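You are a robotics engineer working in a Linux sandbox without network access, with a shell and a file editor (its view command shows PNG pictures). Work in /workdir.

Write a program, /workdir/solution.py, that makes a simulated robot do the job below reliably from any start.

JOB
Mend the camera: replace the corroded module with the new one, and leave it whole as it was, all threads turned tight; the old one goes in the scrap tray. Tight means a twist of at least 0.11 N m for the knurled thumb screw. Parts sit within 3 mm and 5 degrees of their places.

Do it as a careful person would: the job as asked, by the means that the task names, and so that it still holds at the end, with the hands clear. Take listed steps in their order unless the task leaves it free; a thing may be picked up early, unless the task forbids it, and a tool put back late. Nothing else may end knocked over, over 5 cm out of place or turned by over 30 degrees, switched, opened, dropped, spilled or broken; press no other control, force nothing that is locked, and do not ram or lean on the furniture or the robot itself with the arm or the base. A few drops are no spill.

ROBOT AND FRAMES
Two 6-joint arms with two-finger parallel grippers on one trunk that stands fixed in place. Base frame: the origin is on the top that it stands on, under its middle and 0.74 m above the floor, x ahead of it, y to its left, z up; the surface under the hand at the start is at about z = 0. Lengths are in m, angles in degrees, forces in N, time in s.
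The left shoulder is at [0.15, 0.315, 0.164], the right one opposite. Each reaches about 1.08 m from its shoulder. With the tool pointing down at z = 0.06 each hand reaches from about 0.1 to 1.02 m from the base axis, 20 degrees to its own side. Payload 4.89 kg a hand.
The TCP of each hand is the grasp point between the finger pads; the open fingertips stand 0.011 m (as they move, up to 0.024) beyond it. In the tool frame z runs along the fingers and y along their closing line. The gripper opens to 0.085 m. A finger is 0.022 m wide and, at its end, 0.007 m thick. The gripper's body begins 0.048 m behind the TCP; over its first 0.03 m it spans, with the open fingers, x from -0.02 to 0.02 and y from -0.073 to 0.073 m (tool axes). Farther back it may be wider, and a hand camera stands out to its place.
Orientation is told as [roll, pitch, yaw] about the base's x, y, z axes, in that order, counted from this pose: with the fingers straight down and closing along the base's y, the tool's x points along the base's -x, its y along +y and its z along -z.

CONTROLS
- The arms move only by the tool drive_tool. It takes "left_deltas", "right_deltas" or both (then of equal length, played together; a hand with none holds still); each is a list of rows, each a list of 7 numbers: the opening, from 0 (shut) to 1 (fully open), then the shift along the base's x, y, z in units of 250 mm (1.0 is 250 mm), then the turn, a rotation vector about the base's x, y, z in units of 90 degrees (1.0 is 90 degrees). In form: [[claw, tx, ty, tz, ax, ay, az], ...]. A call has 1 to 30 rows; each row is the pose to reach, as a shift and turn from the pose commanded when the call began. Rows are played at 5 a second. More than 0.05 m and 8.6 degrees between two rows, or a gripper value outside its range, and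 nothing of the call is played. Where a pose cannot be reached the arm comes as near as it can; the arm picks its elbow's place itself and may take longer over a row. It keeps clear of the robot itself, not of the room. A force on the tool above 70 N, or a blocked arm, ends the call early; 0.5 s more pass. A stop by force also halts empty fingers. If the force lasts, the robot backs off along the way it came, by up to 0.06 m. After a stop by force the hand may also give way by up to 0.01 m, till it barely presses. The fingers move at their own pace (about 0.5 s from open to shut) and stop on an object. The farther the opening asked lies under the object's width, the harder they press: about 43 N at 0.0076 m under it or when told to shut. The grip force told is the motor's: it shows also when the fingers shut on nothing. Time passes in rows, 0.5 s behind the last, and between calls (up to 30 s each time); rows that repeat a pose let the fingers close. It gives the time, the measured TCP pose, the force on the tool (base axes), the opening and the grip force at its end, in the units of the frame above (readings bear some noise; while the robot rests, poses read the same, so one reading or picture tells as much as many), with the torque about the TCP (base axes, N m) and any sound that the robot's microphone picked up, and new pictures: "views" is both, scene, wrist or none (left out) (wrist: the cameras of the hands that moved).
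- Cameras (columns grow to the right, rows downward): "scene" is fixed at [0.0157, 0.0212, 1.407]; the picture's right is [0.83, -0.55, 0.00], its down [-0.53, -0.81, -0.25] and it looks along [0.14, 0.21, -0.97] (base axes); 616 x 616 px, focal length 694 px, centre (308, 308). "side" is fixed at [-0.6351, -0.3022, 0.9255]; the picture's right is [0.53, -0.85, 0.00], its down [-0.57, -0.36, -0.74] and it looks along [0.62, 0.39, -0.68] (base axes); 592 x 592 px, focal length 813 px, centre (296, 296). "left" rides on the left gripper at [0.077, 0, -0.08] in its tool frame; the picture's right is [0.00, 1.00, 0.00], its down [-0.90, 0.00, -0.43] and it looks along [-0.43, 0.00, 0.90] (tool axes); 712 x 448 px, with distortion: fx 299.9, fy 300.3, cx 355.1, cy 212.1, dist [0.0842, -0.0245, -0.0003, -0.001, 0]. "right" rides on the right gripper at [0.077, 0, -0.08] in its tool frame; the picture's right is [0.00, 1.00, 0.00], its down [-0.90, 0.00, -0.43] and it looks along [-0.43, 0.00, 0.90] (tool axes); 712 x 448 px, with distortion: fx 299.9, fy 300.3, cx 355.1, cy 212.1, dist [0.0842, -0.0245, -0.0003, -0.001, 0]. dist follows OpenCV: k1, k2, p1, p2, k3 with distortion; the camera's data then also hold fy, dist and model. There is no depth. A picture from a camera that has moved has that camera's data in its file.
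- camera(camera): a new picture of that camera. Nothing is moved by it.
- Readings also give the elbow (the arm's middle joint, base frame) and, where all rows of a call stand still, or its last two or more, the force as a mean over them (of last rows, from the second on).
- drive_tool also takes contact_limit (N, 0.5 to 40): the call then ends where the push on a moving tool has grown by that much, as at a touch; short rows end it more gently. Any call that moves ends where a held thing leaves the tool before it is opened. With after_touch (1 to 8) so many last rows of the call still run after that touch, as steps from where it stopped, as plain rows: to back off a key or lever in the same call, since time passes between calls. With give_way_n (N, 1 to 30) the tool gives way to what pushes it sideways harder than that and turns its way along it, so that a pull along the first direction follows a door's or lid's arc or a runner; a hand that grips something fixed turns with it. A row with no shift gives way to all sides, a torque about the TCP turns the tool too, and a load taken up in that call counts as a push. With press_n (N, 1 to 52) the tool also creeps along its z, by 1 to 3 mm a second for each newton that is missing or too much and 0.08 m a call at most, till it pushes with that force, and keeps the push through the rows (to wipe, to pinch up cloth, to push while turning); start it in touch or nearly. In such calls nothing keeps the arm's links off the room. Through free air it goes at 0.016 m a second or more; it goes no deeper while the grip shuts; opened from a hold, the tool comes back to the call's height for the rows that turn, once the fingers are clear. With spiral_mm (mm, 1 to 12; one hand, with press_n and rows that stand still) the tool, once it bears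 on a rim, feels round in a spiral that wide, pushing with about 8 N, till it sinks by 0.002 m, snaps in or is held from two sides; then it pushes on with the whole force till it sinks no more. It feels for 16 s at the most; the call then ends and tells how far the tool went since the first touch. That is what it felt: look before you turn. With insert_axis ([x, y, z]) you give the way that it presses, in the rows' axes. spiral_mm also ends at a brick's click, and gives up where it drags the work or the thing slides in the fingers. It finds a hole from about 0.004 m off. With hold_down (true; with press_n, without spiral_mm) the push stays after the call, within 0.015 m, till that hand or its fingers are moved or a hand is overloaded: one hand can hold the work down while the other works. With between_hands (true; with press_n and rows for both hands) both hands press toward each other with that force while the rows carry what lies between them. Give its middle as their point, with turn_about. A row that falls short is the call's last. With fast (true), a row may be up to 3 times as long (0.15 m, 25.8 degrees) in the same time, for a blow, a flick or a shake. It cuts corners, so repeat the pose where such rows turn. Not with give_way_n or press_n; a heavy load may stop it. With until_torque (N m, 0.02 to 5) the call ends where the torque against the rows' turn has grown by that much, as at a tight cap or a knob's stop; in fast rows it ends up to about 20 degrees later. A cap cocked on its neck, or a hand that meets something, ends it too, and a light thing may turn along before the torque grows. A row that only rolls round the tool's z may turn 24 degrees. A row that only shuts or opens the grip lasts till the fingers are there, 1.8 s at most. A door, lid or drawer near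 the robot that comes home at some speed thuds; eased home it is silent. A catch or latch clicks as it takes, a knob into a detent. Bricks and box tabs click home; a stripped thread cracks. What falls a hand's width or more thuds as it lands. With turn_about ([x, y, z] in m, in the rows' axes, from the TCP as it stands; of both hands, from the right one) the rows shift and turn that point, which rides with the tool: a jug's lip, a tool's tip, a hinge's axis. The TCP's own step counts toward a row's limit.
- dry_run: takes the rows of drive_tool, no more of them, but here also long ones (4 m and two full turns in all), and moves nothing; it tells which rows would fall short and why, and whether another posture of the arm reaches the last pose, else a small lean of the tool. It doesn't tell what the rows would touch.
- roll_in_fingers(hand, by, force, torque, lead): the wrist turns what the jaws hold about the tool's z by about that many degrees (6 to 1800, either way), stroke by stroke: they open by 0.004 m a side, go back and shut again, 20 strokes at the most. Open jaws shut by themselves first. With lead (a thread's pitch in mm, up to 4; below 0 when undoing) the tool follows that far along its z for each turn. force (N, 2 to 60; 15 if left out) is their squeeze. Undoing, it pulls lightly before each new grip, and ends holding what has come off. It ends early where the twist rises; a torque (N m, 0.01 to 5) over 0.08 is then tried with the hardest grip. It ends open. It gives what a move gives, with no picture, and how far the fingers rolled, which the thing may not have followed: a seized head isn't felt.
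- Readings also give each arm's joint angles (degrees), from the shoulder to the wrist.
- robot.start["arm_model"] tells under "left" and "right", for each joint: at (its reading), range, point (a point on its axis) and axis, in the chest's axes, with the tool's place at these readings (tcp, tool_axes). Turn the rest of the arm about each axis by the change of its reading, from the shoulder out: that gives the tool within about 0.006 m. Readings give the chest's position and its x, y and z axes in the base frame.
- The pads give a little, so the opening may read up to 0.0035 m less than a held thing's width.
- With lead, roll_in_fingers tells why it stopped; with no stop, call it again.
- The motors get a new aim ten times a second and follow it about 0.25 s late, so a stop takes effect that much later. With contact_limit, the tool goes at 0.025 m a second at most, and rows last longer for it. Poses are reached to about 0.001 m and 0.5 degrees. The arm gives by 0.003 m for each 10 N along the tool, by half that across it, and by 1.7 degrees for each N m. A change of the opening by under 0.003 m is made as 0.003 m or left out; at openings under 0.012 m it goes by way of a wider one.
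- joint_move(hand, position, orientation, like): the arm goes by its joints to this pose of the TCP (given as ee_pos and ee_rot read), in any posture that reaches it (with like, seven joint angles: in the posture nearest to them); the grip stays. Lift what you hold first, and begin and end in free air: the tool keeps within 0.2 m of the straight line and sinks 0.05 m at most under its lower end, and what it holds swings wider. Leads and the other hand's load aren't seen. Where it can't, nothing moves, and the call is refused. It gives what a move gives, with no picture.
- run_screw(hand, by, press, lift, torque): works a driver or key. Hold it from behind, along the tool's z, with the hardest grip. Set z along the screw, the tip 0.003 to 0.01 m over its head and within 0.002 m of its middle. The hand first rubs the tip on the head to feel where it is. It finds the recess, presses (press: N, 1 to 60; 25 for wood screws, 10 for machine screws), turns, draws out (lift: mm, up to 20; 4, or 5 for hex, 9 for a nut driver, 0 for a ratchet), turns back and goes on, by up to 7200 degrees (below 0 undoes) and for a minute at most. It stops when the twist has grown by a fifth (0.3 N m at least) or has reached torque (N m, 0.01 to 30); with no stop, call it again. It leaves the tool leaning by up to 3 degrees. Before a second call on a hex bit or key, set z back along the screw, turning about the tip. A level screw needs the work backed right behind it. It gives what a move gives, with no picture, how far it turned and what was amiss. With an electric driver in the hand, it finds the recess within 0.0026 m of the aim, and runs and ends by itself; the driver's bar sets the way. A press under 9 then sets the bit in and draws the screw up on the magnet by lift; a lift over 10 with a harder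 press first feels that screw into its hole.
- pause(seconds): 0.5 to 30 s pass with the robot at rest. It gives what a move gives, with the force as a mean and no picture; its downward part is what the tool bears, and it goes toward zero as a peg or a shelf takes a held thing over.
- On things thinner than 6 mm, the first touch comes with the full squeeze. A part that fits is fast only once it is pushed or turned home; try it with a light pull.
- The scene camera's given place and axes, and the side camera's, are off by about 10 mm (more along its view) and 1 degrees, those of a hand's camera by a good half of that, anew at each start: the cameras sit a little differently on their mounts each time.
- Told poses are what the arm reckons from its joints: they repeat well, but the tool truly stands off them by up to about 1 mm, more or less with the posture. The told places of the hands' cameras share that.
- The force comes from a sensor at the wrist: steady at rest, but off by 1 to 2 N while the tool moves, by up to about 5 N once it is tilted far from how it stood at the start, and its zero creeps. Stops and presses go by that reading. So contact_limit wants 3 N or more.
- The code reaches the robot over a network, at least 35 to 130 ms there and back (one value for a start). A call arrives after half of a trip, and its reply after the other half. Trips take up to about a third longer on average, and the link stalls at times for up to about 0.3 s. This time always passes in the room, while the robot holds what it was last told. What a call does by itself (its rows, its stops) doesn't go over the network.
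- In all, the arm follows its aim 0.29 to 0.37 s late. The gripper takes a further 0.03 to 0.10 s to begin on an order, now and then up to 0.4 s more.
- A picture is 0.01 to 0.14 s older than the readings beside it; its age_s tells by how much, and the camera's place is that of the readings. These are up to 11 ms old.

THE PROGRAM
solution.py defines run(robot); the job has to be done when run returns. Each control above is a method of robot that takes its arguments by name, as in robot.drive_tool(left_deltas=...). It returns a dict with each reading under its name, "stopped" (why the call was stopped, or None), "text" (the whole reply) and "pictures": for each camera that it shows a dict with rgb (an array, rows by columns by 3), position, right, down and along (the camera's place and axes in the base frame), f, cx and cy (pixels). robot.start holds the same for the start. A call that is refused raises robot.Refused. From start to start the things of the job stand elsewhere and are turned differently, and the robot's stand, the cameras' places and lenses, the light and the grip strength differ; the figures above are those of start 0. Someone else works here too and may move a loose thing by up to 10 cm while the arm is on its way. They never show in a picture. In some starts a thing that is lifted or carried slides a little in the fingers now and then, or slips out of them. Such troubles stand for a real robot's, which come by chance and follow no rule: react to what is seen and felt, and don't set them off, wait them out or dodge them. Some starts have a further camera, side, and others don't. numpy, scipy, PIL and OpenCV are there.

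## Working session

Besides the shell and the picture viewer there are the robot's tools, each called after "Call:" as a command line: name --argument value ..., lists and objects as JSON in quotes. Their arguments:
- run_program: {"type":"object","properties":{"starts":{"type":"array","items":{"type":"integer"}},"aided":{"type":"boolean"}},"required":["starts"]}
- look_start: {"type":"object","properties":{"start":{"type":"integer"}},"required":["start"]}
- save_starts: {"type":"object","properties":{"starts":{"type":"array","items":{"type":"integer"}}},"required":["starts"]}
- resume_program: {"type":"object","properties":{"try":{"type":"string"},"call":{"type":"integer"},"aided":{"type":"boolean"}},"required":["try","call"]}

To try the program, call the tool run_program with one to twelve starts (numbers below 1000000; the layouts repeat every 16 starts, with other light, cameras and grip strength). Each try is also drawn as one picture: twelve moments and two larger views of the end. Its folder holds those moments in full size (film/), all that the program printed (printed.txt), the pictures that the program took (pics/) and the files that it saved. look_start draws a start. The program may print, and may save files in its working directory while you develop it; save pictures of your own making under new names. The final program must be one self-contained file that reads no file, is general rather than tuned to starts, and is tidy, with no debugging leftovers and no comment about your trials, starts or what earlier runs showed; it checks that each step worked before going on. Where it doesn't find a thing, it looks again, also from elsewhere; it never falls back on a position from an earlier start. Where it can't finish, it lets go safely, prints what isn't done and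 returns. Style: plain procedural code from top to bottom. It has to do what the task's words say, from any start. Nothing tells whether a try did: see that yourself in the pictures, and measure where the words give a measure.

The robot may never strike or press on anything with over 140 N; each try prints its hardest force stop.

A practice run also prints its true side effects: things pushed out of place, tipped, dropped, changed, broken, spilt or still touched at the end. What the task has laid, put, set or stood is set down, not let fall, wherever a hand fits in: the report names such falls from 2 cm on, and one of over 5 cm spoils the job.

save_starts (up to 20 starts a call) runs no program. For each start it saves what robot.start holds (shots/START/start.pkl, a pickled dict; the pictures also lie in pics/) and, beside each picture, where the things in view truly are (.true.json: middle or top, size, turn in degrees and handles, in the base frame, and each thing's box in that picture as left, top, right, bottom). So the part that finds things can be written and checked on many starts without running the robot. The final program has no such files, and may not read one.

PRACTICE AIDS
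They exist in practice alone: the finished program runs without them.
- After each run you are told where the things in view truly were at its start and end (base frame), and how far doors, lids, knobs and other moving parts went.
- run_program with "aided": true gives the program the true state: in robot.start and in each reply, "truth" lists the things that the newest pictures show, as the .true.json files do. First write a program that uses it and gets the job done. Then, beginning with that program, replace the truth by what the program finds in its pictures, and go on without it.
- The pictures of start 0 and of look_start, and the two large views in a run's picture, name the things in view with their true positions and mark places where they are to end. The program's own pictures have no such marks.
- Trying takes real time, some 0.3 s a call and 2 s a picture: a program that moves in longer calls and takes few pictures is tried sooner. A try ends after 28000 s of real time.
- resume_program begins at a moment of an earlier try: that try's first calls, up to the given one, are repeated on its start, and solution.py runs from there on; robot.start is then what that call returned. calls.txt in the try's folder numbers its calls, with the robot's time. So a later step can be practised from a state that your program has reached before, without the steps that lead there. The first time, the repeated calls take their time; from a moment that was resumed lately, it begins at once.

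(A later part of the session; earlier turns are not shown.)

```bash
cd /workdir && ls dev && cat dev/mk.sh && cat dev/p1.py
```

```text
ba.py
dry_lim.pkl
e1.py
e10.py
e2.py
e3.py
e4.py
e5.py
e6.py
e7.py
e8.py
e9.py
harness.py
k1.py
k2.py
k3.py
kin.py
l1.py
l2.py
l3.py
l4.py
lib0.py
m1.npy
m1z.npy
mk.sh
mont.py
p1.py
p2.py
p3.py
t1.py
t2.py
t3.py
t4.py
v1.py
vis.py
#!/bin/bash
cd /workdir/dev; cat p1.py p2.py p3.py "$@" > ../solution.py; python3 -m py_compile ../solution.py && wc -l ../solution.py
"""Mend the dome camera: open it, scrap the corroded module, plug in the new one, close it up.

Poses are 4 x 4 matrices in the base frame, lengths are in m (in mm where things are described),
angles in degrees. Every thing is described by a few solids, which serve both to find it in
pictures and to keep the arms off it.
"""
from types import SimpleNamespace

import cv2
import numpy as np
from numpy.linalg import inv, norm
from scipy.optimize import least_squares
from scipy.spatial.transform import Rotation

S = SimpleNamespace()
UP = np.array([0.0, 0.0, 1.0])


class Trouble(Exception):
    """A step did not work."""


# ---------------------------------------------------------------- poses

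def pose(xyz=(0, 0, 0), yaw=0, pitch=0, roll=0):
    T = np.eye(4)
    T[:3, :3] = Rotation.from_euler('xyz', (roll, pitch, yaw), degrees=True).as_matrix()
    T[:3, 3] = xyz
    return T


def apply(T, points):
    return np.asarray(points) @ T[:3, :3].T + T[:3, 3]


def nudged(T, shift=(0, 0, 0), turn=(0, 0, 0)):
    """T, shifted and turned (a rotation vector) about its own origin, in the base's axes."""
    T = T.copy()
    T[:3, :3] = Rotation.from_rotvec(turn, degrees=True).as_matrix() @ T[:3, :3]
    T[:3, 3] += shift
    return T


def difference(A, B):
    """The shift and the turn that lead from A to B."""
    return B[:3, 3] - A[:3, 3], Rotation.from_matrix(B[:3, :3] @ A[:3, :3].T).as_rotvec(degrees=True)


def close(A, B, distance, angle):
    shift, turn = difference(A, B)
    return norm(shift) < distance and norm(turn) < angle


def yaw_of(T):
    return np.degrees(np.arctan2(T[1, 0], T[0, 0]))


def wrapped(angle, period=360):
    return (angle + period / 2) % period - period / 2


def backed(tool, distance):
    return tool @ pose((0, 0, -distance))


FINGERS_DOWN = pose(pitch=180)


# ---------------------------------------------------------------- the things

def solid(colour, length, width, low, high, x=0, y=0, corner=0, edge=None, frame=np.eye(4)):
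    """An upright box with rounded corners. edge: its 'rim' or its 'outline' shows crisply."""
    half, corner = np.array([length, width, high - low]) / 2000, corner / 1000
    place = frame @ pose(np.array([x, y, (low + high) / 2]) / 1000)
    arc = np.radians(np.linspace(0, 90, 11 if corner else 1))
    quarter = half[:2] - corner + corner * np.c_[np.cos(arc), np.sin(arc)]
    rim = np.unique(np.vstack([quarter * (i, j) for i in (1, -1) for j in (1, -1)]).round(7), axis=0)
    points = apply(place, np.vstack([np.c_[rim, np.full(len(rim), z)] for z in (half[2], -half[2])]))
    edge = {None: None, 'rim': points[:len(rim)], 'outline': points}[edge]
    return SimpleNamespace(colour=colour, half=half, corner=corner, place=place, points=points, edge=edge)


def disc(colour, diameter, low, high, **more):
    return solid(colour, diameter, diameter, low, high, corner=diameter / 2, **more)


def placed(solids, T):
    return [SimpleNamespace(**{**vars(s), 'place': T @ s.place, 'points': apply(T, s.points),
                               'edge': None if s.edge is None else apply(T, s.edge)}) for s in solids]


def module(colour):
    return [solid('any', 17.5, 7.5, -21, -15), solid('green', 30, 30, -15, -13, edge='outline'),
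            solid(colour, 30, 30, -13, 2.5, edge='outline'), disc('dark', 13, 2.5, 21, edge='outline')]


SCREWS = (-0.062, 0.062)
MODELS = {
    'table': [solid('table', 1460, 880, -40, 0, y=135)],
    'wall': [solid(None, 4000, 200, -700, 2000, y=690)],
    'board': [solid('wood', 200, 130, 0, 12, edge='rim'),
              solid('white', 156, 90, 12, 34, corner=45, edge='rim'), disc(None, 54, 33, 34.5),
              disc(None, 7, 34, 41, x=-40, y=27), disc(None, 7, 34, 41, x=40, y=-27),
              solid('any', 17, 14, 12, 30, y=51), solid(None, 16, 42, 0, 24, x=3, y=80, corner=7),
              solid(None, 64, 12, 0, 7, frame=pose((0.036, 0.106, 0), 18))],
    'fittings': [solid('wood', 100, 34, 0, 18, x=-210, y=-33), solid('any', 146, 24, 0, 5, x=-210, y=-33),
                 solid('dark', 50, 40, 0, 12, x=190, y=-33), solid('any', 96, 24, 0, 5, x=190, y=-33)],
    'cover': [solid('white', 156, 90, 0, 8, corner=45, edge='rim'), disc(None, 58, 8, 35), disc(None, 55, 35, 46),
              disc(None, 42, 46, 55)] + [disc(None, 17, 8, 28, x=1000 * x) for x in SCREWS],
    'shroud': [disc('dark', 50, 0, 18, edge='outline'), disc('dark', 46, 18, 36, edge='outline'),
               disc(None, 40, 36, 36.2)],
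    'ring': [disc('green', 38, 0, 10, edge='outline'), disc(None, 32, 10, 10.5)],
    'old module': module('rust'),
    'new module': module('metal'),
    'tray': [solid('red', 130, 100, 0, 4, corner=6)]
            + [solid('red', 3, 100, 0, 25, x=x) for x in (-63.5, 63.5)]
            + [solid('red', 130, 3, 0, 25, y=y) for y in (-48.5, 48.5)],
    'leaflet': [solid('any', 420, 2, 0, 297, frame=pose((0, -0.0965, 0), roll=-26.8)),
                solid('any', 420, 2, 0, 272, frame=pose((0, 0.0965, 0), roll=12.6))],
    'unseen': [solid(None, 1200, 460, 0, 265, y=360)],
    'stand': [disc(None, 100, 0, 45), solid(None, 190, 56, 45, 102, x=-35),
              disc(None, 38, 0, 900, frame=pose((-0.006, 0, 0.1), pitch=-12.4)),
              disc(None, 152, 0, 100, x=60, y=420), disc(None, 152, 0, 100, x=60, y=-420)],
}
BERTH = {'table': 0.0005, 'wall': 0.03, 'leaflet': 0.015, 'unseen': 0.01, 'stand': 0.005}
SEATS = {'cover': 0.034, 'shroud': 0.028, 'ring': 0.048, 'old module': 0.045, 'new module': 0.045}


def corners_of(name, T):
    return apply(T, np.vstack([s.points for s in MODELS[name]]))


def seat(name):
    return S.things['board'] @ pose((0, 0, SEATS[name]))


def seated(name):
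    return name in S.things and close(S.things[name], seat(name), 0.003, 181)


# ---------------------------------------------------------------- the arms

SIDES = {'left': 1, 'right': -1}
UPPER_ARM, FOREARM, OFFSET, WRIST = 0.425, 0.392, 0.134, (0.127, 0.1, 0.242)
JOINT_RANGE = np.array([(-166, 166), (-91, 108), (8, 161), (-62, 269), (-166, 166), (-172, 172)])
OPEN = 0.085


def other(hand):
    return 'right' if hand == 'left' else 'left'


def measured(hand):
    roll, pitch, yaw = S.reply[hand + '_ee_rot']
    return pose(S.reply[hand + '_ee_pos'], yaw, pitch, roll) @ FINGERS_DOWN


def forward(hand, joints):
    """The tool's pose, and the links as (start, end, radius), from the foot out."""
    q1, q2, q4, q5, q6, q7 = np.radians(joints)
    s = SIDES[hand]
    out, aside = np.array([np.cos(q1), -s * np.sin(q1), 0]), np.array([-np.sin(q1), -s * np.cos(q1), 0])
    base = S.base[hand]
    elbow = base + UPPER_ARM * (np.sin(q2) * out + np.cos(q2) * UP)
    first = elbow + FOREARM * (np.sin(q2 + q4) * out + np.cos(q2 + q4) * UP) + (OFFSET - WRIST[0]) * aside
    second = first + WRIST[0] * aside
    axis = np.cos(q2 + q4 - q5) * out - np.sin(q2 + q4 - q5) * UP
    third = second + WRIST[1] * axis
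    z = np.cos(q6) * aside + s * np.sin(q6) * np.cross(axis, aside)
    x = -np.cos(q7) * axis - s * np.sin(q7) * np.cross(axis, z)
    T = np.eye(4)
    T[:3] = np.c_[x, np.cross(z, x), z, third + WRIST[2] * z]
    return T, [(base - 0.1 * UP, base, 0.062), (base, base + 0.15 * aside, 0.062),
               (base + 0.138 * aside, elbow + 0.138 * aside, 0.054), (elbow + 0.15 * aside, elbow, 0.062),
               (elbow, first, 0.042), (first - 0.015 * aside, second, 0.045),
               (second - 0.015 * axis, third, 0.045), (third - 0.015 * z, third + 0.11 * z, 0.041)]


def inverse(hand, T):
    """The joint angles for this pose of the tool, in the arm's present posture, or None."""
    mirror = np.array([1, SIDES[hand], 1])
    x, z = T[:3, 0] * mirror, T[:3, 2] * mirror
    wrist = (T[:3, 3] - S.base[hand]) * mirror - WRIST[2] * z
    if norm(wrist[:2]) < OFFSET + 0.02:
        return None
    heading = np.arctan2(wrist[1], wrist[0]) + np.arcsin(OFFSET / norm(wrist[:2]))
    out, aside = np.array([np.cos(heading), np.sin(heading), 0]), np.array([np.sin(heading), -np.cos(heading), 0])
    square = np.cross(aside, z)
    if norm(square) < 0.25:
        return None
    axis = np.sign(S.reply[hand + '_joint angles'][5]) * square / norm(square)
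    u, v = (wrist - WRIST[1] * axis) @ out, wrist[2] - WRIST[1] * axis[2]
    bend = (u * u + v * v - UPPER_ARM ** 2 - FOREARM ** 2) / (2 * UPPER_ARM * FOREARM)
    if abs(bend) > 1:
        return None
    q4 = np.arccos(bend)
    q2 = np.arctan2(u, v) - np.arctan2(FOREARM * np.sin(q4), UPPER_ARM + FOREARM * bend)
    joints = np.degrees([-heading, q2, q4, q2 + q4 + np.arctan2(axis[2], axis @ out),
                         np.arctan2(square @ axis, aside @ z), np.arctan2(-x @ np.cross(axis, z), -x @ axis)])
    joints[0], joints[3] = wrapped(joints[0]), wrapped(joints[3] - 105) + 105
    return joints if ((joints > JOINT_RANGE[:, 0]) & (joints < JOINT_RANGE[:, 1])).all() else None


def joints_now(hand):
    joints = inverse(hand, measured(hand))
    return np.delete(S.reply[hand + '_joint angles'], 2) if joints is None else joints


def fingertips(width):
    """How far the fingertips stand beyond the TCP at this opening."""
    return np.sqrt(0.057 ** 2 - (width / 2 - 0.0055) ** 2) - 0.0324


def hand_balls(width):
    """The gripper with its camera as balls (x, y, z, radius) in the tool's frame."""
    tip, half = fingertips(width), width / 2
    finger = [(x, half + 0.0035 + 0.0005 * k, tip - 0.0035 - 0.006 * k, 0.0035 + 0.0005 * k)
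              for x in (-0.0075, 0, 0.0075) for k in range(6)]
    finger += [(x, half + 0.013 + (0.045 - 0.7 * half) * k, tip - 0.046 - (0.024 + tip) * k, 0.013)
               for x in (-0.008, 0.008) for k in (0, 0.33, 0.66, 1)]
    body = [(0, y, z, 0.022) for y in (-0.025, 0, 0.025) for z in (-0.068, -0.088)]
    body += [(0, 0, -0.115, 0.039), (-0.038, 0, -0.088, 0.022), (-0.038, 0, -0.106, 0.022),
             (0.083, 0, -0.094, 0.02), (0.055, 0, -0.108, 0.01)]
    return np.vstack([finger, np.array(finger) * (1, -1, 1, 1), body])


def balls_along(start, end, radius):
    count = int(norm(np.subtract(end, start)) / max(0.6 * radius, 0.012)) + 2
    return np.c_[np.linspace(start, end, count), np.full(count, radius)]


def arm_balls(hand, joints, width, load=()):
    """Balls for each link and, last, for the gripper with its load."""
    T, links = forward(hand, joints)
    gripper = np.vstack([hand_balls(width), *load])
    return [balls_along(*link) for link in links] + [np.c_[apply(T, gripper[:, :3]), gripper[:, 3]]]


def carried(name, in_tool):
    points = np.vstack([apply(in_tool, s.points[::1 + len(s.points) // 20]) for s in MODELS[name]])
    return [np.c_[points, np.full(len(points), 0.001)]]


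# ---------------------------------------------------------------- keeping clear

def surroundings(hand, skip=()):
    """What this hand has to keep off. An arm that is still at work counts as parked."""
    names = [name for name in S.things if name not in skip]
    solids = [s for name in names for s in MODELS[name]]
    idle = other(hand)
    joints = joints_now(idle) if hand == S.hand else S.parked[idle]
    return SimpleNamespace(
        frames=np.array([inv(S.things[name] @ s.place)[:3] for name in names for s in MODELS[name]]),
        cores=np.array([s.half - (s.corner, s.corner, 0) for s in solids])[:, :, None],
        corners=np.array([s.corner for s in solids])[:, None],
        starts=np.cumsum([0] + [len(MODELS[name]) for name in names[:-1]]),
        berths=np.array([BERTH.get(name, 0) for name in names]),
        arm=np.vstack(arm_balls(idle, joints, OPEN)))


def distances(room, balls):
    """The distance of each ball from each thing, less the berth that the thing is given."""
    over = np.abs(room.frames[:, :, :3] @ balls[:, :3].T + room.frames[:, :, 3:]) - room.cores
    flat = np.hypot(*np.maximum(over[:, :2], 0).swapaxes(0, 1)) + np.minimum(over[:, :2].max(1), 0) - room.corners
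    gap = np.hypot(np.maximum(flat, 0), np.maximum(over[:, 2], 0)) + np.minimum(np.maximum(flat, over[:, 2]), 0)
    return np.minimum.reduceat(gap - balls[:, 3], room.starts) - room.berths[:, None]


def apart(first, second):
    squares = (first[:, :3] ** 2).sum(1)[:, None] + (second[:, :3] ** 2).sum(1) - 2 * first[:, :3] @ second[:, :3].T
    return (np.sqrt(np.abs(squares)) - first[:, 3:] - second[:, 3]).min()


def gaps(room, hand, joints, width, load=()):
    """The room left to each thing, to the other arm and to the arm itself."""
    links = arm_balls(hand, joints, width, load)
    moving, outer = np.vstack(links[2:]), np.vstack(links[5:])
    own = min(apart(outer, np.vstack(links[:3])), apart(links[8], links[4]))
    return np.r_[distances(room, np.vstack(links[3:])).min(1), apart(moving, room.arm) - 0.015, own - 0.013]


def crowding(room, hand, T, width, load=()):
    """0 where the arm has plenty of room in this pose, more where it has little, inf where it has none."""
    joints = inverse(hand, T)
    if joints is None:
        return np.inf
    left = gaps(room, hand, joints, width, load)
    return np.exp(-left / 0.012).sum() if left.min() > 0 else np.inf


def choose(options, skip=(), hands=None, most=60):
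    """The first hand that can do any of the options (cost, checks, result), and its best result.

    The checks are (pose, opening, load) for each pose that the hand has to take.
    """
    options = sorted(options, key=lambda option: option[0])
    for hand in hands or S.hands:
        room, now, known, found = surroundings(hand, skip), joints_now(hand), {}, []
        for cost, checks, result in options:
            for T, width, load in checks:
                key = (T.tobytes(), width, len(load))
                if key not in known:
                    known[key] = crowding(room, hand, T, width, load)
                cost += known[key]
                if cost == np.inf:
                    break
            else:
                way = np.array([now] + [inverse(hand, check[0]) for check in checks])
                found.append((cost + np.abs(np.diff(way, axis=0)).max(1).sum() / 400, result))
                if len(found) == most:
                    break
        if found:
            return hand, min(found, key=lambda entry: entry[0])[1]
    return None, None


def between(hand, start, end):
    """Joint angles on the straight way from start to end, about 1 cm and 3 degrees apart."""
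    reach = norm(forward(hand, start)[0][:3, 3] - forward(hand, end)[0][:3, 3])
    return np.linspace(start, end, int(max(reach / 0.01, np.abs(end - start).max() / 3)) + 2)


def route(hand, start, end, width, load):
    """Stops in joint space, with a clear straight way from each to the next."""
    room = surroundings(hand)
    ends = [forward(hand, joints)[0] for joints in (start, end)]
    need = np.minimum.reduce([gaps(room, hand, joints, width, load) for joints in (start, end)])
    need = np.minimum(need - 0.002, 0.008)
    for attempt in range(600):
        stops, spread = [start], min(0.03 + 0.004 * attempt, 0.3)
        for T in ends * (attempt > 0):
            outward = (T[:3, 3] - S.base[hand]) * (1, 1, 0)
            shift = UP * S.random.uniform(0, 1) + outward / norm(outward) * S.random.uniform(-0.2, 0.7)
            shift = UP if attempt < 6 else shift + S.random.normal(0, 0.2, 3) * (1, 1, 0)
            stops.append(inverse(hand, nudged(T, shift * (0.02 * attempt if attempt < 6 else spread))))
        stops.append(end)
        if all(stop is not None for stop in stops):
            way = np.vstack([between(hand, a, b) for a, b in zip(stops, stops[1:])])
            if all((gaps(room, hand, joints, width, load) > need).all() for joints in S.random.permutation(way)):
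                return stops
    raise Trouble('there is no clear way for the %s arm' % hand)
```

```bash
cd /workdir && cat dev/p2.py
```

```text
# ---------------------------------------------------------------- seeing

# Ranges of brightness, blueness and greenness (logarithms), counted from the table's colour.
RANGES = {'table': ((-1.3, 0.7), (-0.15, 0.3), (-0.15, 0.15)),
          'wood': ((-1.3, 1.2), (-1.4, -0.52), (-0.1, 0.4)),
          'white': ((-0.3, 3), (-0.58, -0.17), (-0.16, 0.16)),
          'dark': ((-4, -0.2), (-0.6, -0.13), (-0.2, 0.2)),
          'metal': ((-4, 3), (-0.55, -0.11), (-0.2, 0.2)),
          'green': ((-4, 3), (-0.7, 0.3), (0.17, 4)),
          'red': ((-4, 3), (-4, -0.5), (-4, -0.3)),
          'rust': ((-4, 1), (-4, -0.5), (-0.3, 0.4)),
          'any': None, None: None}
COLOURS = list(RANGES)
UNKNOWN = COLOURS.index(None)
FLAT, UPRIGHT, FREE = (0, 1, 5), (0, 1, 2, 5), (0, 1, 2, 3, 4, 5)
MAP_SIDE, MAP_CELL = 241, 0.005


def view_of(picture, camera):
    """A picture without its distortion, with how well each pixel suits each colour."""
    K = np.array([[picture['f'], 0, picture['cx']], [0, picture.get('fy', picture['f']), picture['cy']], [0, 0, 1]])
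    height, width = picture['rgb'].shape[:2]
    u, v = cv2.initUndistortRectifyMap(K, np.array(picture.get('dist', np.zeros(5)), float), None, K,
                                       (width, height), cv2.CV_32FC1)
    rgb = cv2.remap(picture['rgb'].astype(np.float32), u, v, cv2.INTER_LINEAR)
    red, green, blue = cv2.split(np.log(cv2.GaussianBlur(rgb, (0, 0), 0.7) + 8))
    traits = [(red + green + blue) / 3, blue - red, 2 * green - red - blue]
    table = (traits[1] > 0.17) & (traits[1] < 0.45) & (np.abs(traits[2]) < 0.12)
    normal = [np.median(trait[table]) for trait in traits] if table.mean() > 0.03 else (4.6, 0.29, 0)
    suits = np.zeros((len(COLOURS), height, width), np.float16)
    for k, colour in enumerate(COLOURS[:-2]):
        inside = [np.minimum(trait - middle - low, high + middle - trait)
                  for trait, middle, (low, high) in zip(traits, normal, RANGES[colour])]
        suits[k] = np.clip(0.5 + np.minimum.reduce(inside) / 0.08, 0, 1)
    suits[COLOURS.index('any')] = 1 - suits[0]
    told = np.eye(4)
    told[:3, :3] = Rotation.from_matrix(np.c_[picture['right'], picture['down'], picture['along']]).as_matrix()
    told[:3, 3] = picture['position']
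    arms = [arm_balls(hand, joints_now(hand), S.reply[hand + '_gripper_width']) for hand in SIDES]
    return SimpleNamespace(camera=camera, told=told, K=K, rgb=rgb, suits=suits, arms=np.vstack(arms[0] + arms[1]),
                           blank=(u < 1) | (v < 1) | (u > width - 2) | (v > height - 2))


def eye(view):
    return view.told @ S.mount.get(view.camera, np.eye(4))


def pixels(view, points):
    """The pixels of points that are given in the camera's frame."""
    return (points / points[:, 2:]) @ view.K[:2].T


def at_height(view, pixel, z):
    camera = eye(view)
    ray = camera[:3, :3] @ inv(view.K) @ (*pixel, 1)
    return camera[:3, 3] + ray * (z - camera[2, 3]) / min(ray[2], -1e-3)


def paint(view, solids, T, margin=None):
    """Which solid shows at each pixel (-1: none), and the part of the picture that this covers."""
    to_camera = inv(eye(view)) @ T
    height, outlines = inv(to_camera)[2, 3], []
    for k in sorted(range(len(solids)), key=lambda k: -abs(solids[k].place[2, 3] - height)):
        points = apply(to_camera, solids[k].points)
        ahead = points[:, 2] > 0.02
        if not ahead.all():
            a, b = points[ahead][:, None], points[~ahead][None]
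            cuts = a + (b - a) * (a[..., 2:] - 0.02) / (a[..., 2:] - b[..., 2:])
            points = np.vstack([points[ahead], cuts.reshape(-1, 3)])
        if len(points):
            outlines.append((k, cv2.convexHull(pixels(view, points).astype(np.float32))[:, 0]))
    low, high = np.zeros(2, int), np.array(view.blank.shape[::-1])
    if margin is not None and outlines:
        corners = np.vstack([outline for _, outline in outlines])
        low = np.clip(corners.min(0) - margin, 0, high - 1).astype(int)
        high = np.clip(corners.max(0) + margin + 1, low + 1, high).astype(int)
    shown = np.full((high - low)[::-1], -1, np.int16)
    for k, outline in outlines:
        cv2.fillConvexPoly(shown, np.round((outline - low) * 16).astype(np.int32), k, shift=4)
    return shown, (slice(low[1], high[1]), slice(low[0], high[0]))


def colours_of(solids):
    return np.array([COLOURS.index(s.colour) for s in solids] + [UNKNOWN])


def backdrop(view, skip=()):
    """What the picture should show without the skipped things, and how well it does."""
    colour = np.full(view.blank.shape, UNKNOWN if 'table' in S.things else 0)
    names = [name for name in S.things if name not in (*skip, 'wall', 'unseen')]
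    for name in sorted(names, key=lambda name: corners_of(name, S.things[name])[:, 2].max()):
        shown, _ = paint(view, MODELS[name], S.things[name])
        colour = np.where(shown < 0, colour, colours_of(MODELS[name])[shown])
    hidden = view.blank.astype(np.uint8)
    centres = apply(inv(eye(view)), view.arms[:, :3])
    for centre, radius in zip(centres, view.arms[:, 3] + 0.002):
        if centre[2] > 1.3 * radius + 0.01:
            middle = tuple(int(x) for x in pixels(view, centre[None])[0])
            cv2.circle(hidden, middle, int(view.K[0, 0] * radius * norm(centre) / centre[2] ** 2) + 1, 1, -1)
    colour[hidden > 0] = UNKNOWN
    known = colour != UNKNOWN
    usual = np.take_along_axis(view.suits, colour[None], 0)[0].astype(np.float32)
    return SimpleNamespace(view=view, colour=colour, hidden=hidden > 0, known=known, usual=usual,
                           strange=(1 - usual) * known)


def gain(back, solids, T):
    """How many more pixels are explained with the thing at T than without it."""
    shown, box = paint(back.view, solids, T, 0)
    step = 1 + int(np.sqrt(shown.size) / 110)
    box = tuple(slice(side.start, side.stop, step) for side in box)
    colour = colours_of(solids)[shown[::step, ::step]]
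    own = np.take_along_axis(back.view.suits[(slice(None), *box)], colour[None], 0)[0]
    return ((own - back.usual[box]) * (back.known[box] & (colour != UNKNOWN))).sum() * step ** 2


def likeness(back, solids, T):
    """Near 1 where the thing shows at T in its colours, with nothing unexplained around it."""
    shown, box = paint(back.view, solids, T, 12)
    colour, covered = colours_of(solids)[shown], (shown >= 0).astype(np.uint8)
    seen = (colour != UNKNOWN) & ~back.hidden[box]
    if seen.sum() < max(30, 0.3 * (colour != UNKNOWN).sum()):
        return 0
    own = np.take_along_axis(back.view.suits[(slice(None), *box)], colour[None], 0)[0]
    around = cv2.distanceTransform(1 - covered, cv2.DIST_L2, 3)
    around = (around > 1.5) & (around < np.clip(0.15 * np.sqrt(covered.sum()), 4, 12)) & back.known[box]
    corners = pixels(back.view, apply(inv(eye(back.view)) @ T, np.vstack([s.points for s in solids])))
    in_sight = ((corners > 0) & (corners < back.known.shape[::-1])).all(1).mean() * seen.sum() / (colour != UNKNOWN).sum()
    spill = back.strange[box][around].sum() / (around.sum() + 1)
    return (own[seen].astype(float).mean() - spill) * min(0.4 + in_sight, 1)


def stirred(T, free, amounts):
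    """T, changed in its free directions: shifts in m, turns in radians."""
    change = np.zeros(6)
    change[list(free)] = amounts
    return nudged(T, change[:3], np.degrees(change[3:]))


def climb(backs, solids, T, free, step, rounds=4):
    """The pose near T that explains the most, sought in steps that get smaller."""
    size = max(np.abs(s.points).max() for s in solids)
    best = sum(gain(back, solids, T) for back in backs)
    for _ in range(rounds):
        moves = np.diag([step if axis < 3 else min(step / size, 0.3) for axis in free])
        for _ in range(12):
            before = best
            for move in (*moves, *-moves):
                trial = stirred(T, free, move)
                value = sum(gain(back, solids, trial) for back in backs)
                if value > best:
                    best, T = value, trial
            if best == before:
                break
        step /= 2
    return best, T


def edge_marks(back, solids, T, reach):
    """Points on the thing's edges, with the pixel, the normal and the strength of the edge seen near each."""
    view, to_camera = back.view, inv(eye(back.view)) @ T
    shown, _ = paint(view, solids, T)
    points, normals, owners = [], [], []
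    for k, s in enumerate(solids):
        if s.edge is not None and apply(to_camera, s.edge)[:, 2].min() > 0.02:
            flat = pixels(view, apply(to_camera, s.edge))
            order = cv2.convexHull(flat.astype(np.float32), returnPoints=False)[:, 0]
            for a, b in zip(order, np.roll(order, -1)):
                run = flat[b] - flat[a]
                for share in np.arange(S.random.uniform(0, 3), min(norm(run), 2000), 3) / norm(run):
                    points.append(s.edge[a] + share * (s.edge[b] - s.edge[a]))
                    normals.append(np.array([run[1], -run[0]]) / norm(run))
                    owners.append(k)
    points, normals = np.reshape(points, (-1, 3)), np.reshape(normals, (-1, 2))
    flat = pixels(view, apply(to_camera, points))
    size = np.array(shown.shape[::-1])
    inner, outer = (np.clip(np.round(flat + k * normals), 0, size - 1).astype(int).T[::-1] for k in (-1.5, reach))
    keep = (shown[tuple(inner)] == owners) & ~back.hidden[tuple(inner)] & ~back.hidden[tuple(outer)]
    keep &= ((flat > reach + 2) & (flat < size - reach - 3)).all(1)
    points, normals, flat = points[keep], normals[keep], flat[keep]
    if not keep.any():
        return points, flat, normals, np.zeros(0)
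    offsets = np.arange(-reach - 1, reach + 1.1, 0.5)
    line = flat[:, None] + offsets[:, None] * normals[:, None]
    profile = sum(cv2.remap(view.rgb, (line + k * normals[:, None, ::-1] * (1, -1)).astype(np.float32), None,
                            cv2.INTER_CUBIC) for k in (-1, 0, 1)) / 3
    slope = norm(profile[:, 2:] - profile[:, :-2], axis=2)
    peak = 1 + (slope * np.exp(-0.5 * (offsets[1:-1] / reach) ** 2))[:, 1:-1].argmax(1)
    left, top, right = (slope[np.arange(len(peak)), peak + k] for k in (-1, 0, 1))
    offset = offsets[1 + peak] + np.clip(0.25 * (right - left) / np.maximum(2 * top - left - right, 1e-3), -0.5, 0.5)
    return points, flat + offset[:, None] * normals, normals, np.clip(top / 10 - 0.3, 0, 1)


def refine(backs, solids, T, free, guesses=None, reaches=(4, 2.5, 2)):
    """Fit the thing's edges; gives its pose and the share of them that fit.

    With guesses, one rough pose for each picture, the camera's seat on its mount is fitted too.
    """
    camera, share = backs[0].view.camera, 0
    for turn, reach in enumerate(reaches):
        starts = guesses if guesses and turn == 0 else [T] * len(backs)
        marks = [edge_marks(back, solids, start, reach) for back, start in zip(backs, starts)]
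        strengths = np.concatenate([mark[3] for mark in marks])
        if strengths.sum() < 12:
            return T, 0
        mount = S.mount.get(camera, np.eye(4))

        def misses(x):
            thing = stirred(T, free, x[:len(free)])
            fixed = stirred(mount, FREE, x[len(free):]) if guesses else mount
            return np.concatenate([
                ((pixels(back.view, apply(inv(back.view.told @ fixed) @ thing, points)) - flat) * normals).sum(1)
                for back, (points, flat, normals, _) in zip(backs, marks)])

        x = np.zeros(len(free) + (6 if guesses else 0))
        for scale in (30, 2, 0.6) if guesses else (1.5, 0.6):
            x = least_squares(lambda x: np.r_[misses(x) * strengths, 20 * x], x, loss='cauchy', f_scale=scale,
                              x_scale=0.001, max_nfev=25).x
        share = (strengths * (np.abs(misses(x)) < 1.2)).sum() / len(strengths)
        T = stirred(T, free, x[:len(free)])
        if guesses:
            S.mount[camera] = stirred(mount, FREE, x[len(free):])
    return T, share


def detect(back, solids, rests, turns, most=4):
    """Where a thing may rest on the table, as (likeness, pose), the likeliest first."""
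    view = back.view
    own = view.suits[[k for k in colours_of(solids) if k != UNKNOWN]].max(0)
    mask = cv2.morphologyEx((own * back.strange > 0.5).astype(np.uint8), cv2.MORPH_CLOSE, np.ones((3, 3)))
    _, _, stats, middles = cv2.connectedComponentsWithStats(cv2.morphologyEx(mask, cv2.MORPH_OPEN, np.ones((3, 3))))
    seeds = []
    for area, middle in zip(stats[1:, cv2.CC_STAT_AREA], middles[1:]):
        starts = []
        for rest in rests:
            points = apply(rest, np.vstack([s.points for s in solids]))
            centre = (points.min(0) + points.max(0)) / 2
            place = at_height(view, middle, centre[2])
            starts += [pose(place * (1, 1, 0), turn) @ nudged(rest, -centre * (1, 1, 0)) for turn in turns]
        whole = (paint(view, solids, starts[0], 0)[0] >= 0).sum()
        if norm(place[:2]) < 1.2 and whole > 60 and 0.12 < area / whole < 4:
            values = [gain(back, solids, T) for T in starts]
            seeds.append((max(values) / whole, [starts[k] for k in np.argsort(values)[::-1][:5]]))
    step, found = 0.2 * max(np.abs(s.points).max() for s in solids), []
    for _, starts in sorted(seeds, key=lambda seed: -seed[0])[:most]:
        _, T = max((climb([back], solids, T, FLAT, step, 2) for T in starts), key=lambda result: result[0])
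        _, T = climb([back], solids, T, FLAT, step / 2, 5)
        found.append((likeness(back, solids, T), T))
    return sorted(found, key=lambda entry: -entry[0])


def map_points():
    """The cells of the map of the table, which is centred under the robot."""
    steps = (np.arange(MAP_SIDE) - MAP_SIDE // 2) * MAP_CELL
    x, y = np.meshgrid(steps, steps, indexing='ij')
    return np.c_[x.ravel(), y.ravel(), np.zeros(x.size)] + S.map_centre


def update_map(back):
    """Note which cells of the table this picture shows bare (1) or covered by something unknown (-1)."""
    points = apply(inv(eye(back.view)), map_points())
    flat = np.round(pixels(back.view, points)).astype(int)
    cells = np.flatnonzero((points[:, 2] > 0.05) & ((flat >= 0) & (flat < back.known.shape[::-1])).all(1))
    spots = flat[cells, 1], flat[cells, 0]
    table = cv2.erode((back.colour == 0).astype(np.uint8), np.ones((9, 9)))[spots] > 0
    S.map[cells[table]] = np.where(cv2.blur(back.usual, (3, 3))[spots][table] > 0.4, 1, -1)
```

```bash
cd /workdir && cat dev/p3.py | head -420
```

```text
# ---------------------------------------------------------------- moving

STILL = (0, 0, 0)


def play(steps, **options):
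    """Drive the working hand by steps (opening, shift, turn). True if it went all the way."""
    hand = S.hand
    rows = [[float(x) for x in (width / OPEN, *np.divide(shift, 0.25), *np.divide(turn, 90))]
            for width, shift, turn in steps]
    S.reply = S.robot.drive_tool(**{hand + '_deltas': rows}, **options)
    whole = not S.reply['stopped'] and 'out of reach' not in S.reply['text']
    S.width[hand] = steps[-1][0]
    S.aim[hand] = nudged(S.aim[hand], *steps[-1][1:]) if whole and 'press_n' not in options else measured(hand)
    if S.held and opening() < S.held.width - 0.006:
        name, S.held = S.held.name, None
        S.last_seen[name] = measured(hand)
        raise Trouble('the %s slipped out of the fingers' % name)
    return whole


def opening():
    return S.reply[S.hand + '_gripper_width']


def force():
    return np.array(S.reply[S.hand + '_force'])


def set_fingers(width):
    play([(width, STILL, STILL)] * 3)


def follow(poses, width=None, **options):
    """Drive through these poses, one to a row."""
    width = S.width[S.hand] if width is None else width
    poses = list(poses) + [poses[-1]]
    while poses:
        steps = []
        while poses and len(steps) < 30 and (not steps or norm(steps[-1][2]) < 110):
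            steps.append((width, *difference(S.aim[S.hand], poses.pop(0))))
        if not play(steps, **options):
            return False
    return True


def straight(T, step=0.02, **options):
    start = S.aim[S.hand]
    shift, turn = difference(start, T)
    count = int(max(norm(shift) / step, norm(turn) / 6)) + 1
    return follow([nudged(start, shift * k / count, turn * k / count) for k in range(1, count + 1)], **options)


def shift_by(shift, step=0.02, **options):
    return straight(nudged(S.aim[S.hand], shift), step, **options)


def feel_down(depth):
    """Go down till something is touched. True at a touch."""
    return not shift_by(-depth * UP, 0.002, contact_limit=4) and bool(S.reply['stopped'])


def settle(T):
    """Take out what is left of the arm's error."""
    for _ in range(3):
        shift, turn = difference(measured(S.hand), T)
        if norm(shift) < 0.0003 and norm(turn) < 0.25:
            return
        straight(nudged(S.aim[S.hand], shift, turn))


def go(T, width=None):
    """Bring the working hand to T by a clear way."""
    hand = S.hand
    width = S.width[hand] if width is None else width
    end = inverse(hand, T)
    if end is None:
        raise Trouble('a pose is out of the reach of the %s arm' % hand)
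    load = carried(S.held.name, S.held.in_tool) if S.held else ()
    stops = route(hand, joints_now(hand), end, S.held.width if S.held else max(width, opening()), load)
    for start, stop in zip(stops, stops[1:]):
        way, poses = [forward(hand, joints)[0] for joints in between(hand, start, stop)], [S.aim[hand]]
        for this, ahead in zip(way, way[1:] + [None]):
            if ahead is None or not close(poses[-1], ahead, 0.036, 7):
                poses.append(this)
        if not follow(poses[1:], width):
            raise Trouble('the %s arm was held up on its way' % hand)


def take_over(hand):
    """Make this the working hand; the other one gets out of its way."""
    if hand != S.hand:
        go(forward(S.hand, S.parked[S.hand])[0])
        S.hand = hand
    if hand not in S.mount:
        survey_board()


def plan_parking(hand):
    """A pose high up in which this arm leaves the board to the other one."""
    column = balls_along(S.things['board'][:3, 3], S.things['board'][:3, 3] + 0.6 * UP, 0.05)
    places = [pose(S.base[hand] + apply(pose(yaw=a), (0.35, 0, 0.3)), a) @ FINGERS_DOWN for a in range(0, 360, 20)]
    options = []
    for T in [measured(hand)] + places:
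        joints = inverse(hand, T)
        if joints is not None:
            room = [apart(balls, column) for balls in arm_balls(hand, joints, OPEN)[2:]]
            options.append((-20 * (min(min(room), 0.2) + min(room[-1], 0.2)), [(T, OPEN, ())], joints))
    joints = choose(options, hands=[hand])[1]
    return joints_now(hand) if joints is None else joints


# ---------------------------------------------------------------- looking

LYING = [pose((0, 0, 0.015), pitch=90), pose((0, 0, 0.015), pitch=90) @ pose(yaw=90)]
RESTS = {'old module': LYING + [pose((0, 0, 0.021))], 'new module': LYING + [pose((0, 0, 0.021))]}
SYMMETRY = {'cover': 180, 'tray': 180, 'shroud': 30, 'ring': 30, 'old module': 180, 'new module': 180}
ROUND = ('shroud', 'ring')
SURE = 0.55


def photo(camera=None):
    camera = camera or S.hand
    return view_of(S.robot.camera(camera=camera)['pictures'][camera], camera)


def look_at(point, distance, yaw=None):
    """A picture of this point by the working hand, from about that yaw if one is given; None if it can't."""
    sight = [balls_along((0.077, 0, -0.08), (0.012, 0, distance - 0.05), 0.008)]
    options = []
    for turn in range(0, 360, 15):
        for pitch, roll in ((0, 0), (20, 0), (-20, 0), (0, 20), (0, -20), (40, 0), (-40, 0)):
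            T = backed(pose(point, turn, pitch, roll) @ FINGERS_DOWN, distance)
            cost = (abs(pitch) + abs(roll)) / 40 + (0 if yaw is None else abs(wrapped(turn - yaw)) / 25)
            options.append((cost, [(T, OPEN, sight)], T))
    _, T = choose(options, skip=('cover', 'shroud', 'tray'), hands=[S.hand], most=30)
    if T is None:
        return None
    go(T, OPEN)
    return photo()


def move_board(T):
    """Put the board at T, with all that belongs to it."""
    for name in [name for name in SEATS if seated(name)]:
        S.things[name] = T @ inv(S.things['board']) @ S.things[name]
    for name in ('table', 'wall', 'fittings', 'unseen', 'board'):
        if name in S.things:
            S.things[name] = T


def assembly():
    """The names and the solids of the board and of the parts that sit on it."""
    names = ['board'] + [name for name in SEATS if seated(name)]
    return names, [s for name in names for s in placed(MODELS[name], inv(S.things['board']) @ S.things[name])]


def survey_board():
    """Measure the board and how the working hand's camera sits, from high up and then from nearby."""
    views = []
    for distance, yaws in ((0.34, (0, 120, 240)), (0.15, (270, 180, 90, 0))):
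        for yaw in yaws:
            views.append(look_at(apply(S.things['board'], (0, 0, 0.02)), distance, yaw_of(S.things['board']) + yaw))
        views = [view for view in views if view is not None]
        names, solids = assembly()
        backs, guesses = [], []
        for view in views:
            back = backdrop(view, names)
            _, T = climb([back], solids, S.things['board'], UPRIGHT, 0.004 if S.hand in S.mount else 0.016, 6)
            if likeness(back, solids, T) > SURE:
                backs.append(back)
                guesses.append(T)
        T, share = refine(backs, solids, S.things['board'], FLAT, guesses) if len(backs) > 1 else (None, 0)
        if share < 0.4:
            S.mount.pop(S.hand, None)
            raise Trouble('the camera on its board could not be made out')
        move_board(T)
        if 'unseen' in S.things:
            survey_table(views)
    for view in views:
        update_map(backdrop(view))


def facing(views, T):
    """T or T turned end for end, whichever suits the fittings beside the board."""
    backs = [backdrop(view, ('fittings',)) for view in views]
    return max((T, T @ pose(yaw=180)), key=lambda T: sum(gain(back, MODELS['fittings'], T) for back in backs))


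def survey_table(views):
    """Find the leaflet, the tray and the new module, as far as these pictures show them."""
    move_board(facing(views, S.things['board']))
    backs, solids = [backdrop(view, ('leaflet',)) for view in views], MODELS['leaflet']
    turns = yaw_of(S.things['board']) + np.array([-25, 0, 25])
    found = [climb(backs, solids, T, FLAT, 0.02, 4) for back in backs for _, T in detect(back, solids, [np.eye(4)], turns, 1)]
    if found:
        T = max(found, key=lambda result: result[0])[1]
        if max(likeness(back, solids, T) for back in backs) > 0.4:
            S.things['leaflet'] = T
            del S.things['unseen']
    for name in ('tray', 'new module'):
        found = [entry for view in views for entry in sightings(name, backdrop(view, (name,)))]
        if found:
            S.things[name] = max(found, key=lambda entry: entry[0])[1]


def board_guesses():
    """Where the board may be: by the pictures of the start, then by looking round with each hand."""
    solids = MODELS['board'] + placed(MODELS['cover'], pose((0, 0, SEATS['cover'])))
    for attempt in range(9):
        S.things = {'stand': np.eye(4)}
        if attempt == 0:
            views = S.first_views
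        else:
            S.hand = list(SIDES)[attempt % 2]
            heading = -SIDES[S.hand] * 40 * (attempt // 2)
            go(pose(S.base[S.hand] + apply(pose(yaw=heading), (0.35, 0, 0.28)), heading) @ FINGERS_DOWN, OPEN)
            views = [photo(), photo('scene')]
        found = [entry for view in views for entry in detect(backdrop(view), solids, [np.eye(4)], range(0, 180, 30))]
        if found and max(entry[0] for entry in found) > SURE:
            yield facing(views, max(found, key=lambda entry: entry[0])[1])


def find_bench():
    for hand in SIDES:
        S.hand = hand
        shift_by(max(0.44 - S.aim[hand][2, 3], 0) * UP, 0.035)
        S.parked[hand] = joints_now(hand)
    for T in board_guesses():
        S.things.update({name: T for name in ('table', 'wall', 'board', 'fittings', 'unseen')})
        S.things.update({name: seat(name) for name in SEATS if name != 'new module'})
        S.hands = sorted(SIDES, key=lambda hand: norm(S.base[hand] - T[:3, 3]))
        S.hand, S.map_centre, S.map = S.hands[0], T[:3, 3], np.zeros(MAP_SIDE ** 2, int)
        try:
            survey_board()
        except Trouble as trouble:
            print('Looking again:', trouble)
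            continue
        near, far = S.hands
        S.parked[near] = joints_now(near)
        S.parked[far] = plan_parking(far)
        S.parked[near] = plan_parking(near)
        if np.abs(S.parked[far] - joints_now(far)).max() > 3:
            S.hand = far
            take_over(near)
        return
    raise Trouble('the camera was not found')


def fitted(name, back, T, step, free=FLAT):
    """The likeness and the pose of a thing that is roughly at T."""
    free = [axis for axis in free if axis != 5 or name not in ROUND]
    _, T = climb([back], MODELS[name], T, [axis for axis in free if axis not in (3, 4)], step)
    T, _ = refine([back], MODELS[name], T, free)
    return likeness(back, MODELS[name], T), T


def sightings(name, back):
    """Where this picture shows the thing resting on the table, as (likeness, pose)."""
    turns = [0] if name in ROUND else range(0, 360 if name in RESTS else 180, 20)
    room = surroundings(S.hand, (name, 'table', 'unseen'))
    found = [fitted(name, back, T, 0.002) for like, T in
             detect(back, MODELS[name], RESTS.get(name, [np.eye(4)]), turns) if like > SURE - 0.15]
    return [(like, T) for like, T in found
            if like > SURE and distances(room, np.array([[*T[:2, 3], 0.012, 0]])).min() > -0.003]


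def sight(name, view):
    """Note where this picture shows the thing: where it is expected, or else anywhere. True if it does."""
    back = backdrop(view, (name,))
    before = S.things.get(name, S.last_seen.get(name))
    found = [fitted(name, back, before, 0.003)] if name in S.things else []
    if not found or found[0][0] < SURE + 0.1:
        found += sightings(name, back)
    like, T = max(found, key=lambda entry: entry[0], default=(0, None))
    if like < SURE:
        return False
    if name in S.yaws:
        T = nudged(T, turn=UP * (S.yaws[name] + wrapped(yaw_of(T) - S.yaws[name], SYMMETRY[name]) - yaw_of(T)))
    S.things[name] = T
    update_map(backdrop(view))
    return True


def lose(name):
    if name in S.things:
        S.last_seen[name] = S.things.pop(name)


def search(name):
    """Look for a thing: where it was last, where the scene camera suggests, then all over the table."""
    lose(name)
    take_over(S.hands[0])
    last = S.last_seen.get(name, S.things['board'])[:3, 3] * (1, 1, 0)
    grid = [apply(S.things['board'], (x, y, 0)) for x in np.arange(-0.48, 0.5, 0.16) for y in np.arange(-0.21, 0.4, 0.16)]
    hints = [T[:3, 3] for _, T in sightings(name, backdrop(photo('scene')))]
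    for point in [last] * (name in S.last_seen) + hints + sorted(grid, key=lambda point: norm(point - last)):
        view = look_at(point, 0.24)
        if view is not None and sight(name, view):
            return
    raise Trouble('the %s was not found' % name)


def look_again(name):
    """Make sure of where a thing is, by a look from nearby."""
    for attempt in range(4):
        if name not in S.things:
            search(name)
        before = S.things[name]
        view = look_at(before[:3, 3], 0.17, None if attempt == 0 else S.random.uniform(0, 360))
        if view is None or (sight(name, view) and close(before, S.things[name], 0.03, 181)):
            return
        if S.things[name] is before:
            lose(name)
    raise Trouble('the %s could not be made out' % name)


# ---------------------------------------------------------------- the thumb screws

HEAD, HEAD_HEIGHT, PITCH, THREAD = 0.016, 0.0695, 0.0007, 6.3 * 360
LOOSE, FIRM = HEAD + 0.011, HEAD - 0.009
TIGHT = 0.17


def swing_round(point):
    """A hand that can turn a screw at this point, and the widest run of poses for it, anticlockwise."""
    for least in (11, 5):
        for hand in S.hands:
            room, runs, before = surroundings(hand, ('cover',)), [[]], None
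            for yaw in range(0, 720, 12):
                T = pose(point, yaw) @ FINGERS_DOWN
                if crowding(room, hand, T, LOOSE) == np.inf:
                    runs.append([])
                    continue
                wrist = inverse(hand, T)[5]
                if runs[-1] and abs(wrist - before) > 20:
                    runs.append([])
                runs[-1].append(T)
                before = wrist
            run = max(runs, key=len)
            if len(run) >= least:
                spare = max(len(run) - 25, 0)
                return hand, run[spare // 2:][:25]
    raise Trouble('a thumb screw is out of reach')


def reach_screw(x):
    """Put the open fingers round this screw's head. Gives the poses between which the hand may turn."""
    point = apply(S.things['board'], (x, 0, HEAD_HEIGHT + PITCH * min(S.undone[x], THREAD) / 360))
    take_over(swing_round(point)[0])
    point[:2] = apply(S.things['board'], (x, 0, 0))[:2]
    hand, run = swing_round(point)
    _, entry = choose([(0, [(backed(T, 0.055), LOOSE, ())], k) for k, T in enumerate(run)], hands=[hand])
    if entry is None or hand != S.hand:
        raise Trouble('a thumb screw is out of reach')
    go(backed(run[entry], 0.055), LOOSE)
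    if not (straight(backed(run[entry], 0.025)) and straight(run[entry], 0.004, contact_limit=8)):
        raise Trouble('the fingers do not fit round a thumb screw')
    return SimpleNamespace(x=x, first=run[0], span=12 * (len(run) - 1), at=12 * entry)


def roll(screw, to, width, rise=0, **options):
    """Turn the hand about the screw to this angle within its run. True if it got there."""
    start, by = S.aim[S.hand], to - screw.at
    shift = screw.first[:3, 3] - start[:3, 3]
    shift[2] = HEAD_HEIGHT + PITCH * np.clip(S.undone[screw.x] + by * (width == FIRM), 0, THREAD) / 360 + rise - start[2, 3]
    count = int(abs(by) / 23.5) + 1
    steps = [(width, STILL, STILL)] * 2 + [(width, shift * k / count, UP * by * k / count) for k in range(1, count + 1)]
    whole = play(steps, **options)
    now = to if whole else screw.at + by / 2 + wrapped(yaw_of(S.aim[S.hand]) - yaw_of(start) - by / 2)
    if width == FIRM:
        if abs(opening() - HEAD) > 0.003:
            raise Trouble('the fingers missed a thumb screw')
        S.undone[screw.x] += now - screw.at
    screw.at = now
    return whole


def leave_screw():
    set_fingers(LOOSE)
    shift_by(0.055 * UP)


def undo_screw(x):
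    """Turn a thumb screw off its thread, and leave it hanging in the cover."""
    screw = reach_screw(x)
    for extra in range(0, 1801, 360):
        while S.undone[x] < THREAD + extra:
            if not (roll(screw, 0, LOOSE) and roll(screw, screw.span, FIRM)):
                raise Trouble('a thumb screw does not turn')
        low = S.aim[S.hand]
        free = shift_by(0.004 * UP, 0.001, contact_limit=6) and abs(opening() - HEAD) < 0.003
        straight(low)
        if free:
            S.undone[x] = THREAD
            return leave_screw()
    raise Trouble('a thumb screw does not come off')


def twist():
    return S.reply[S.hand + '_torque'][2]


def tighten_screw(x):
    screw = reach_screw(x)
    while True:
        if not roll(screw, screw.span, LOOSE):
            raise Trouble('the hand is held up at a thumb screw')
        if not roll(screw, 0, FIRM, -0.0005, until_torque=0.07) and S.undone[x] < THREAD / 3:
            break
        if S.undone[x] < -900:
            S.undone[x] = THREAD
            raise Trouble('a thumb screw does not take its thread')
    for _ in range(4):
        roll(screw, min(screw.span, max(screw.at, 130)), LOOSE)
        idle = []
        for _ in range(3):
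            set_fingers(LOOSE)
```

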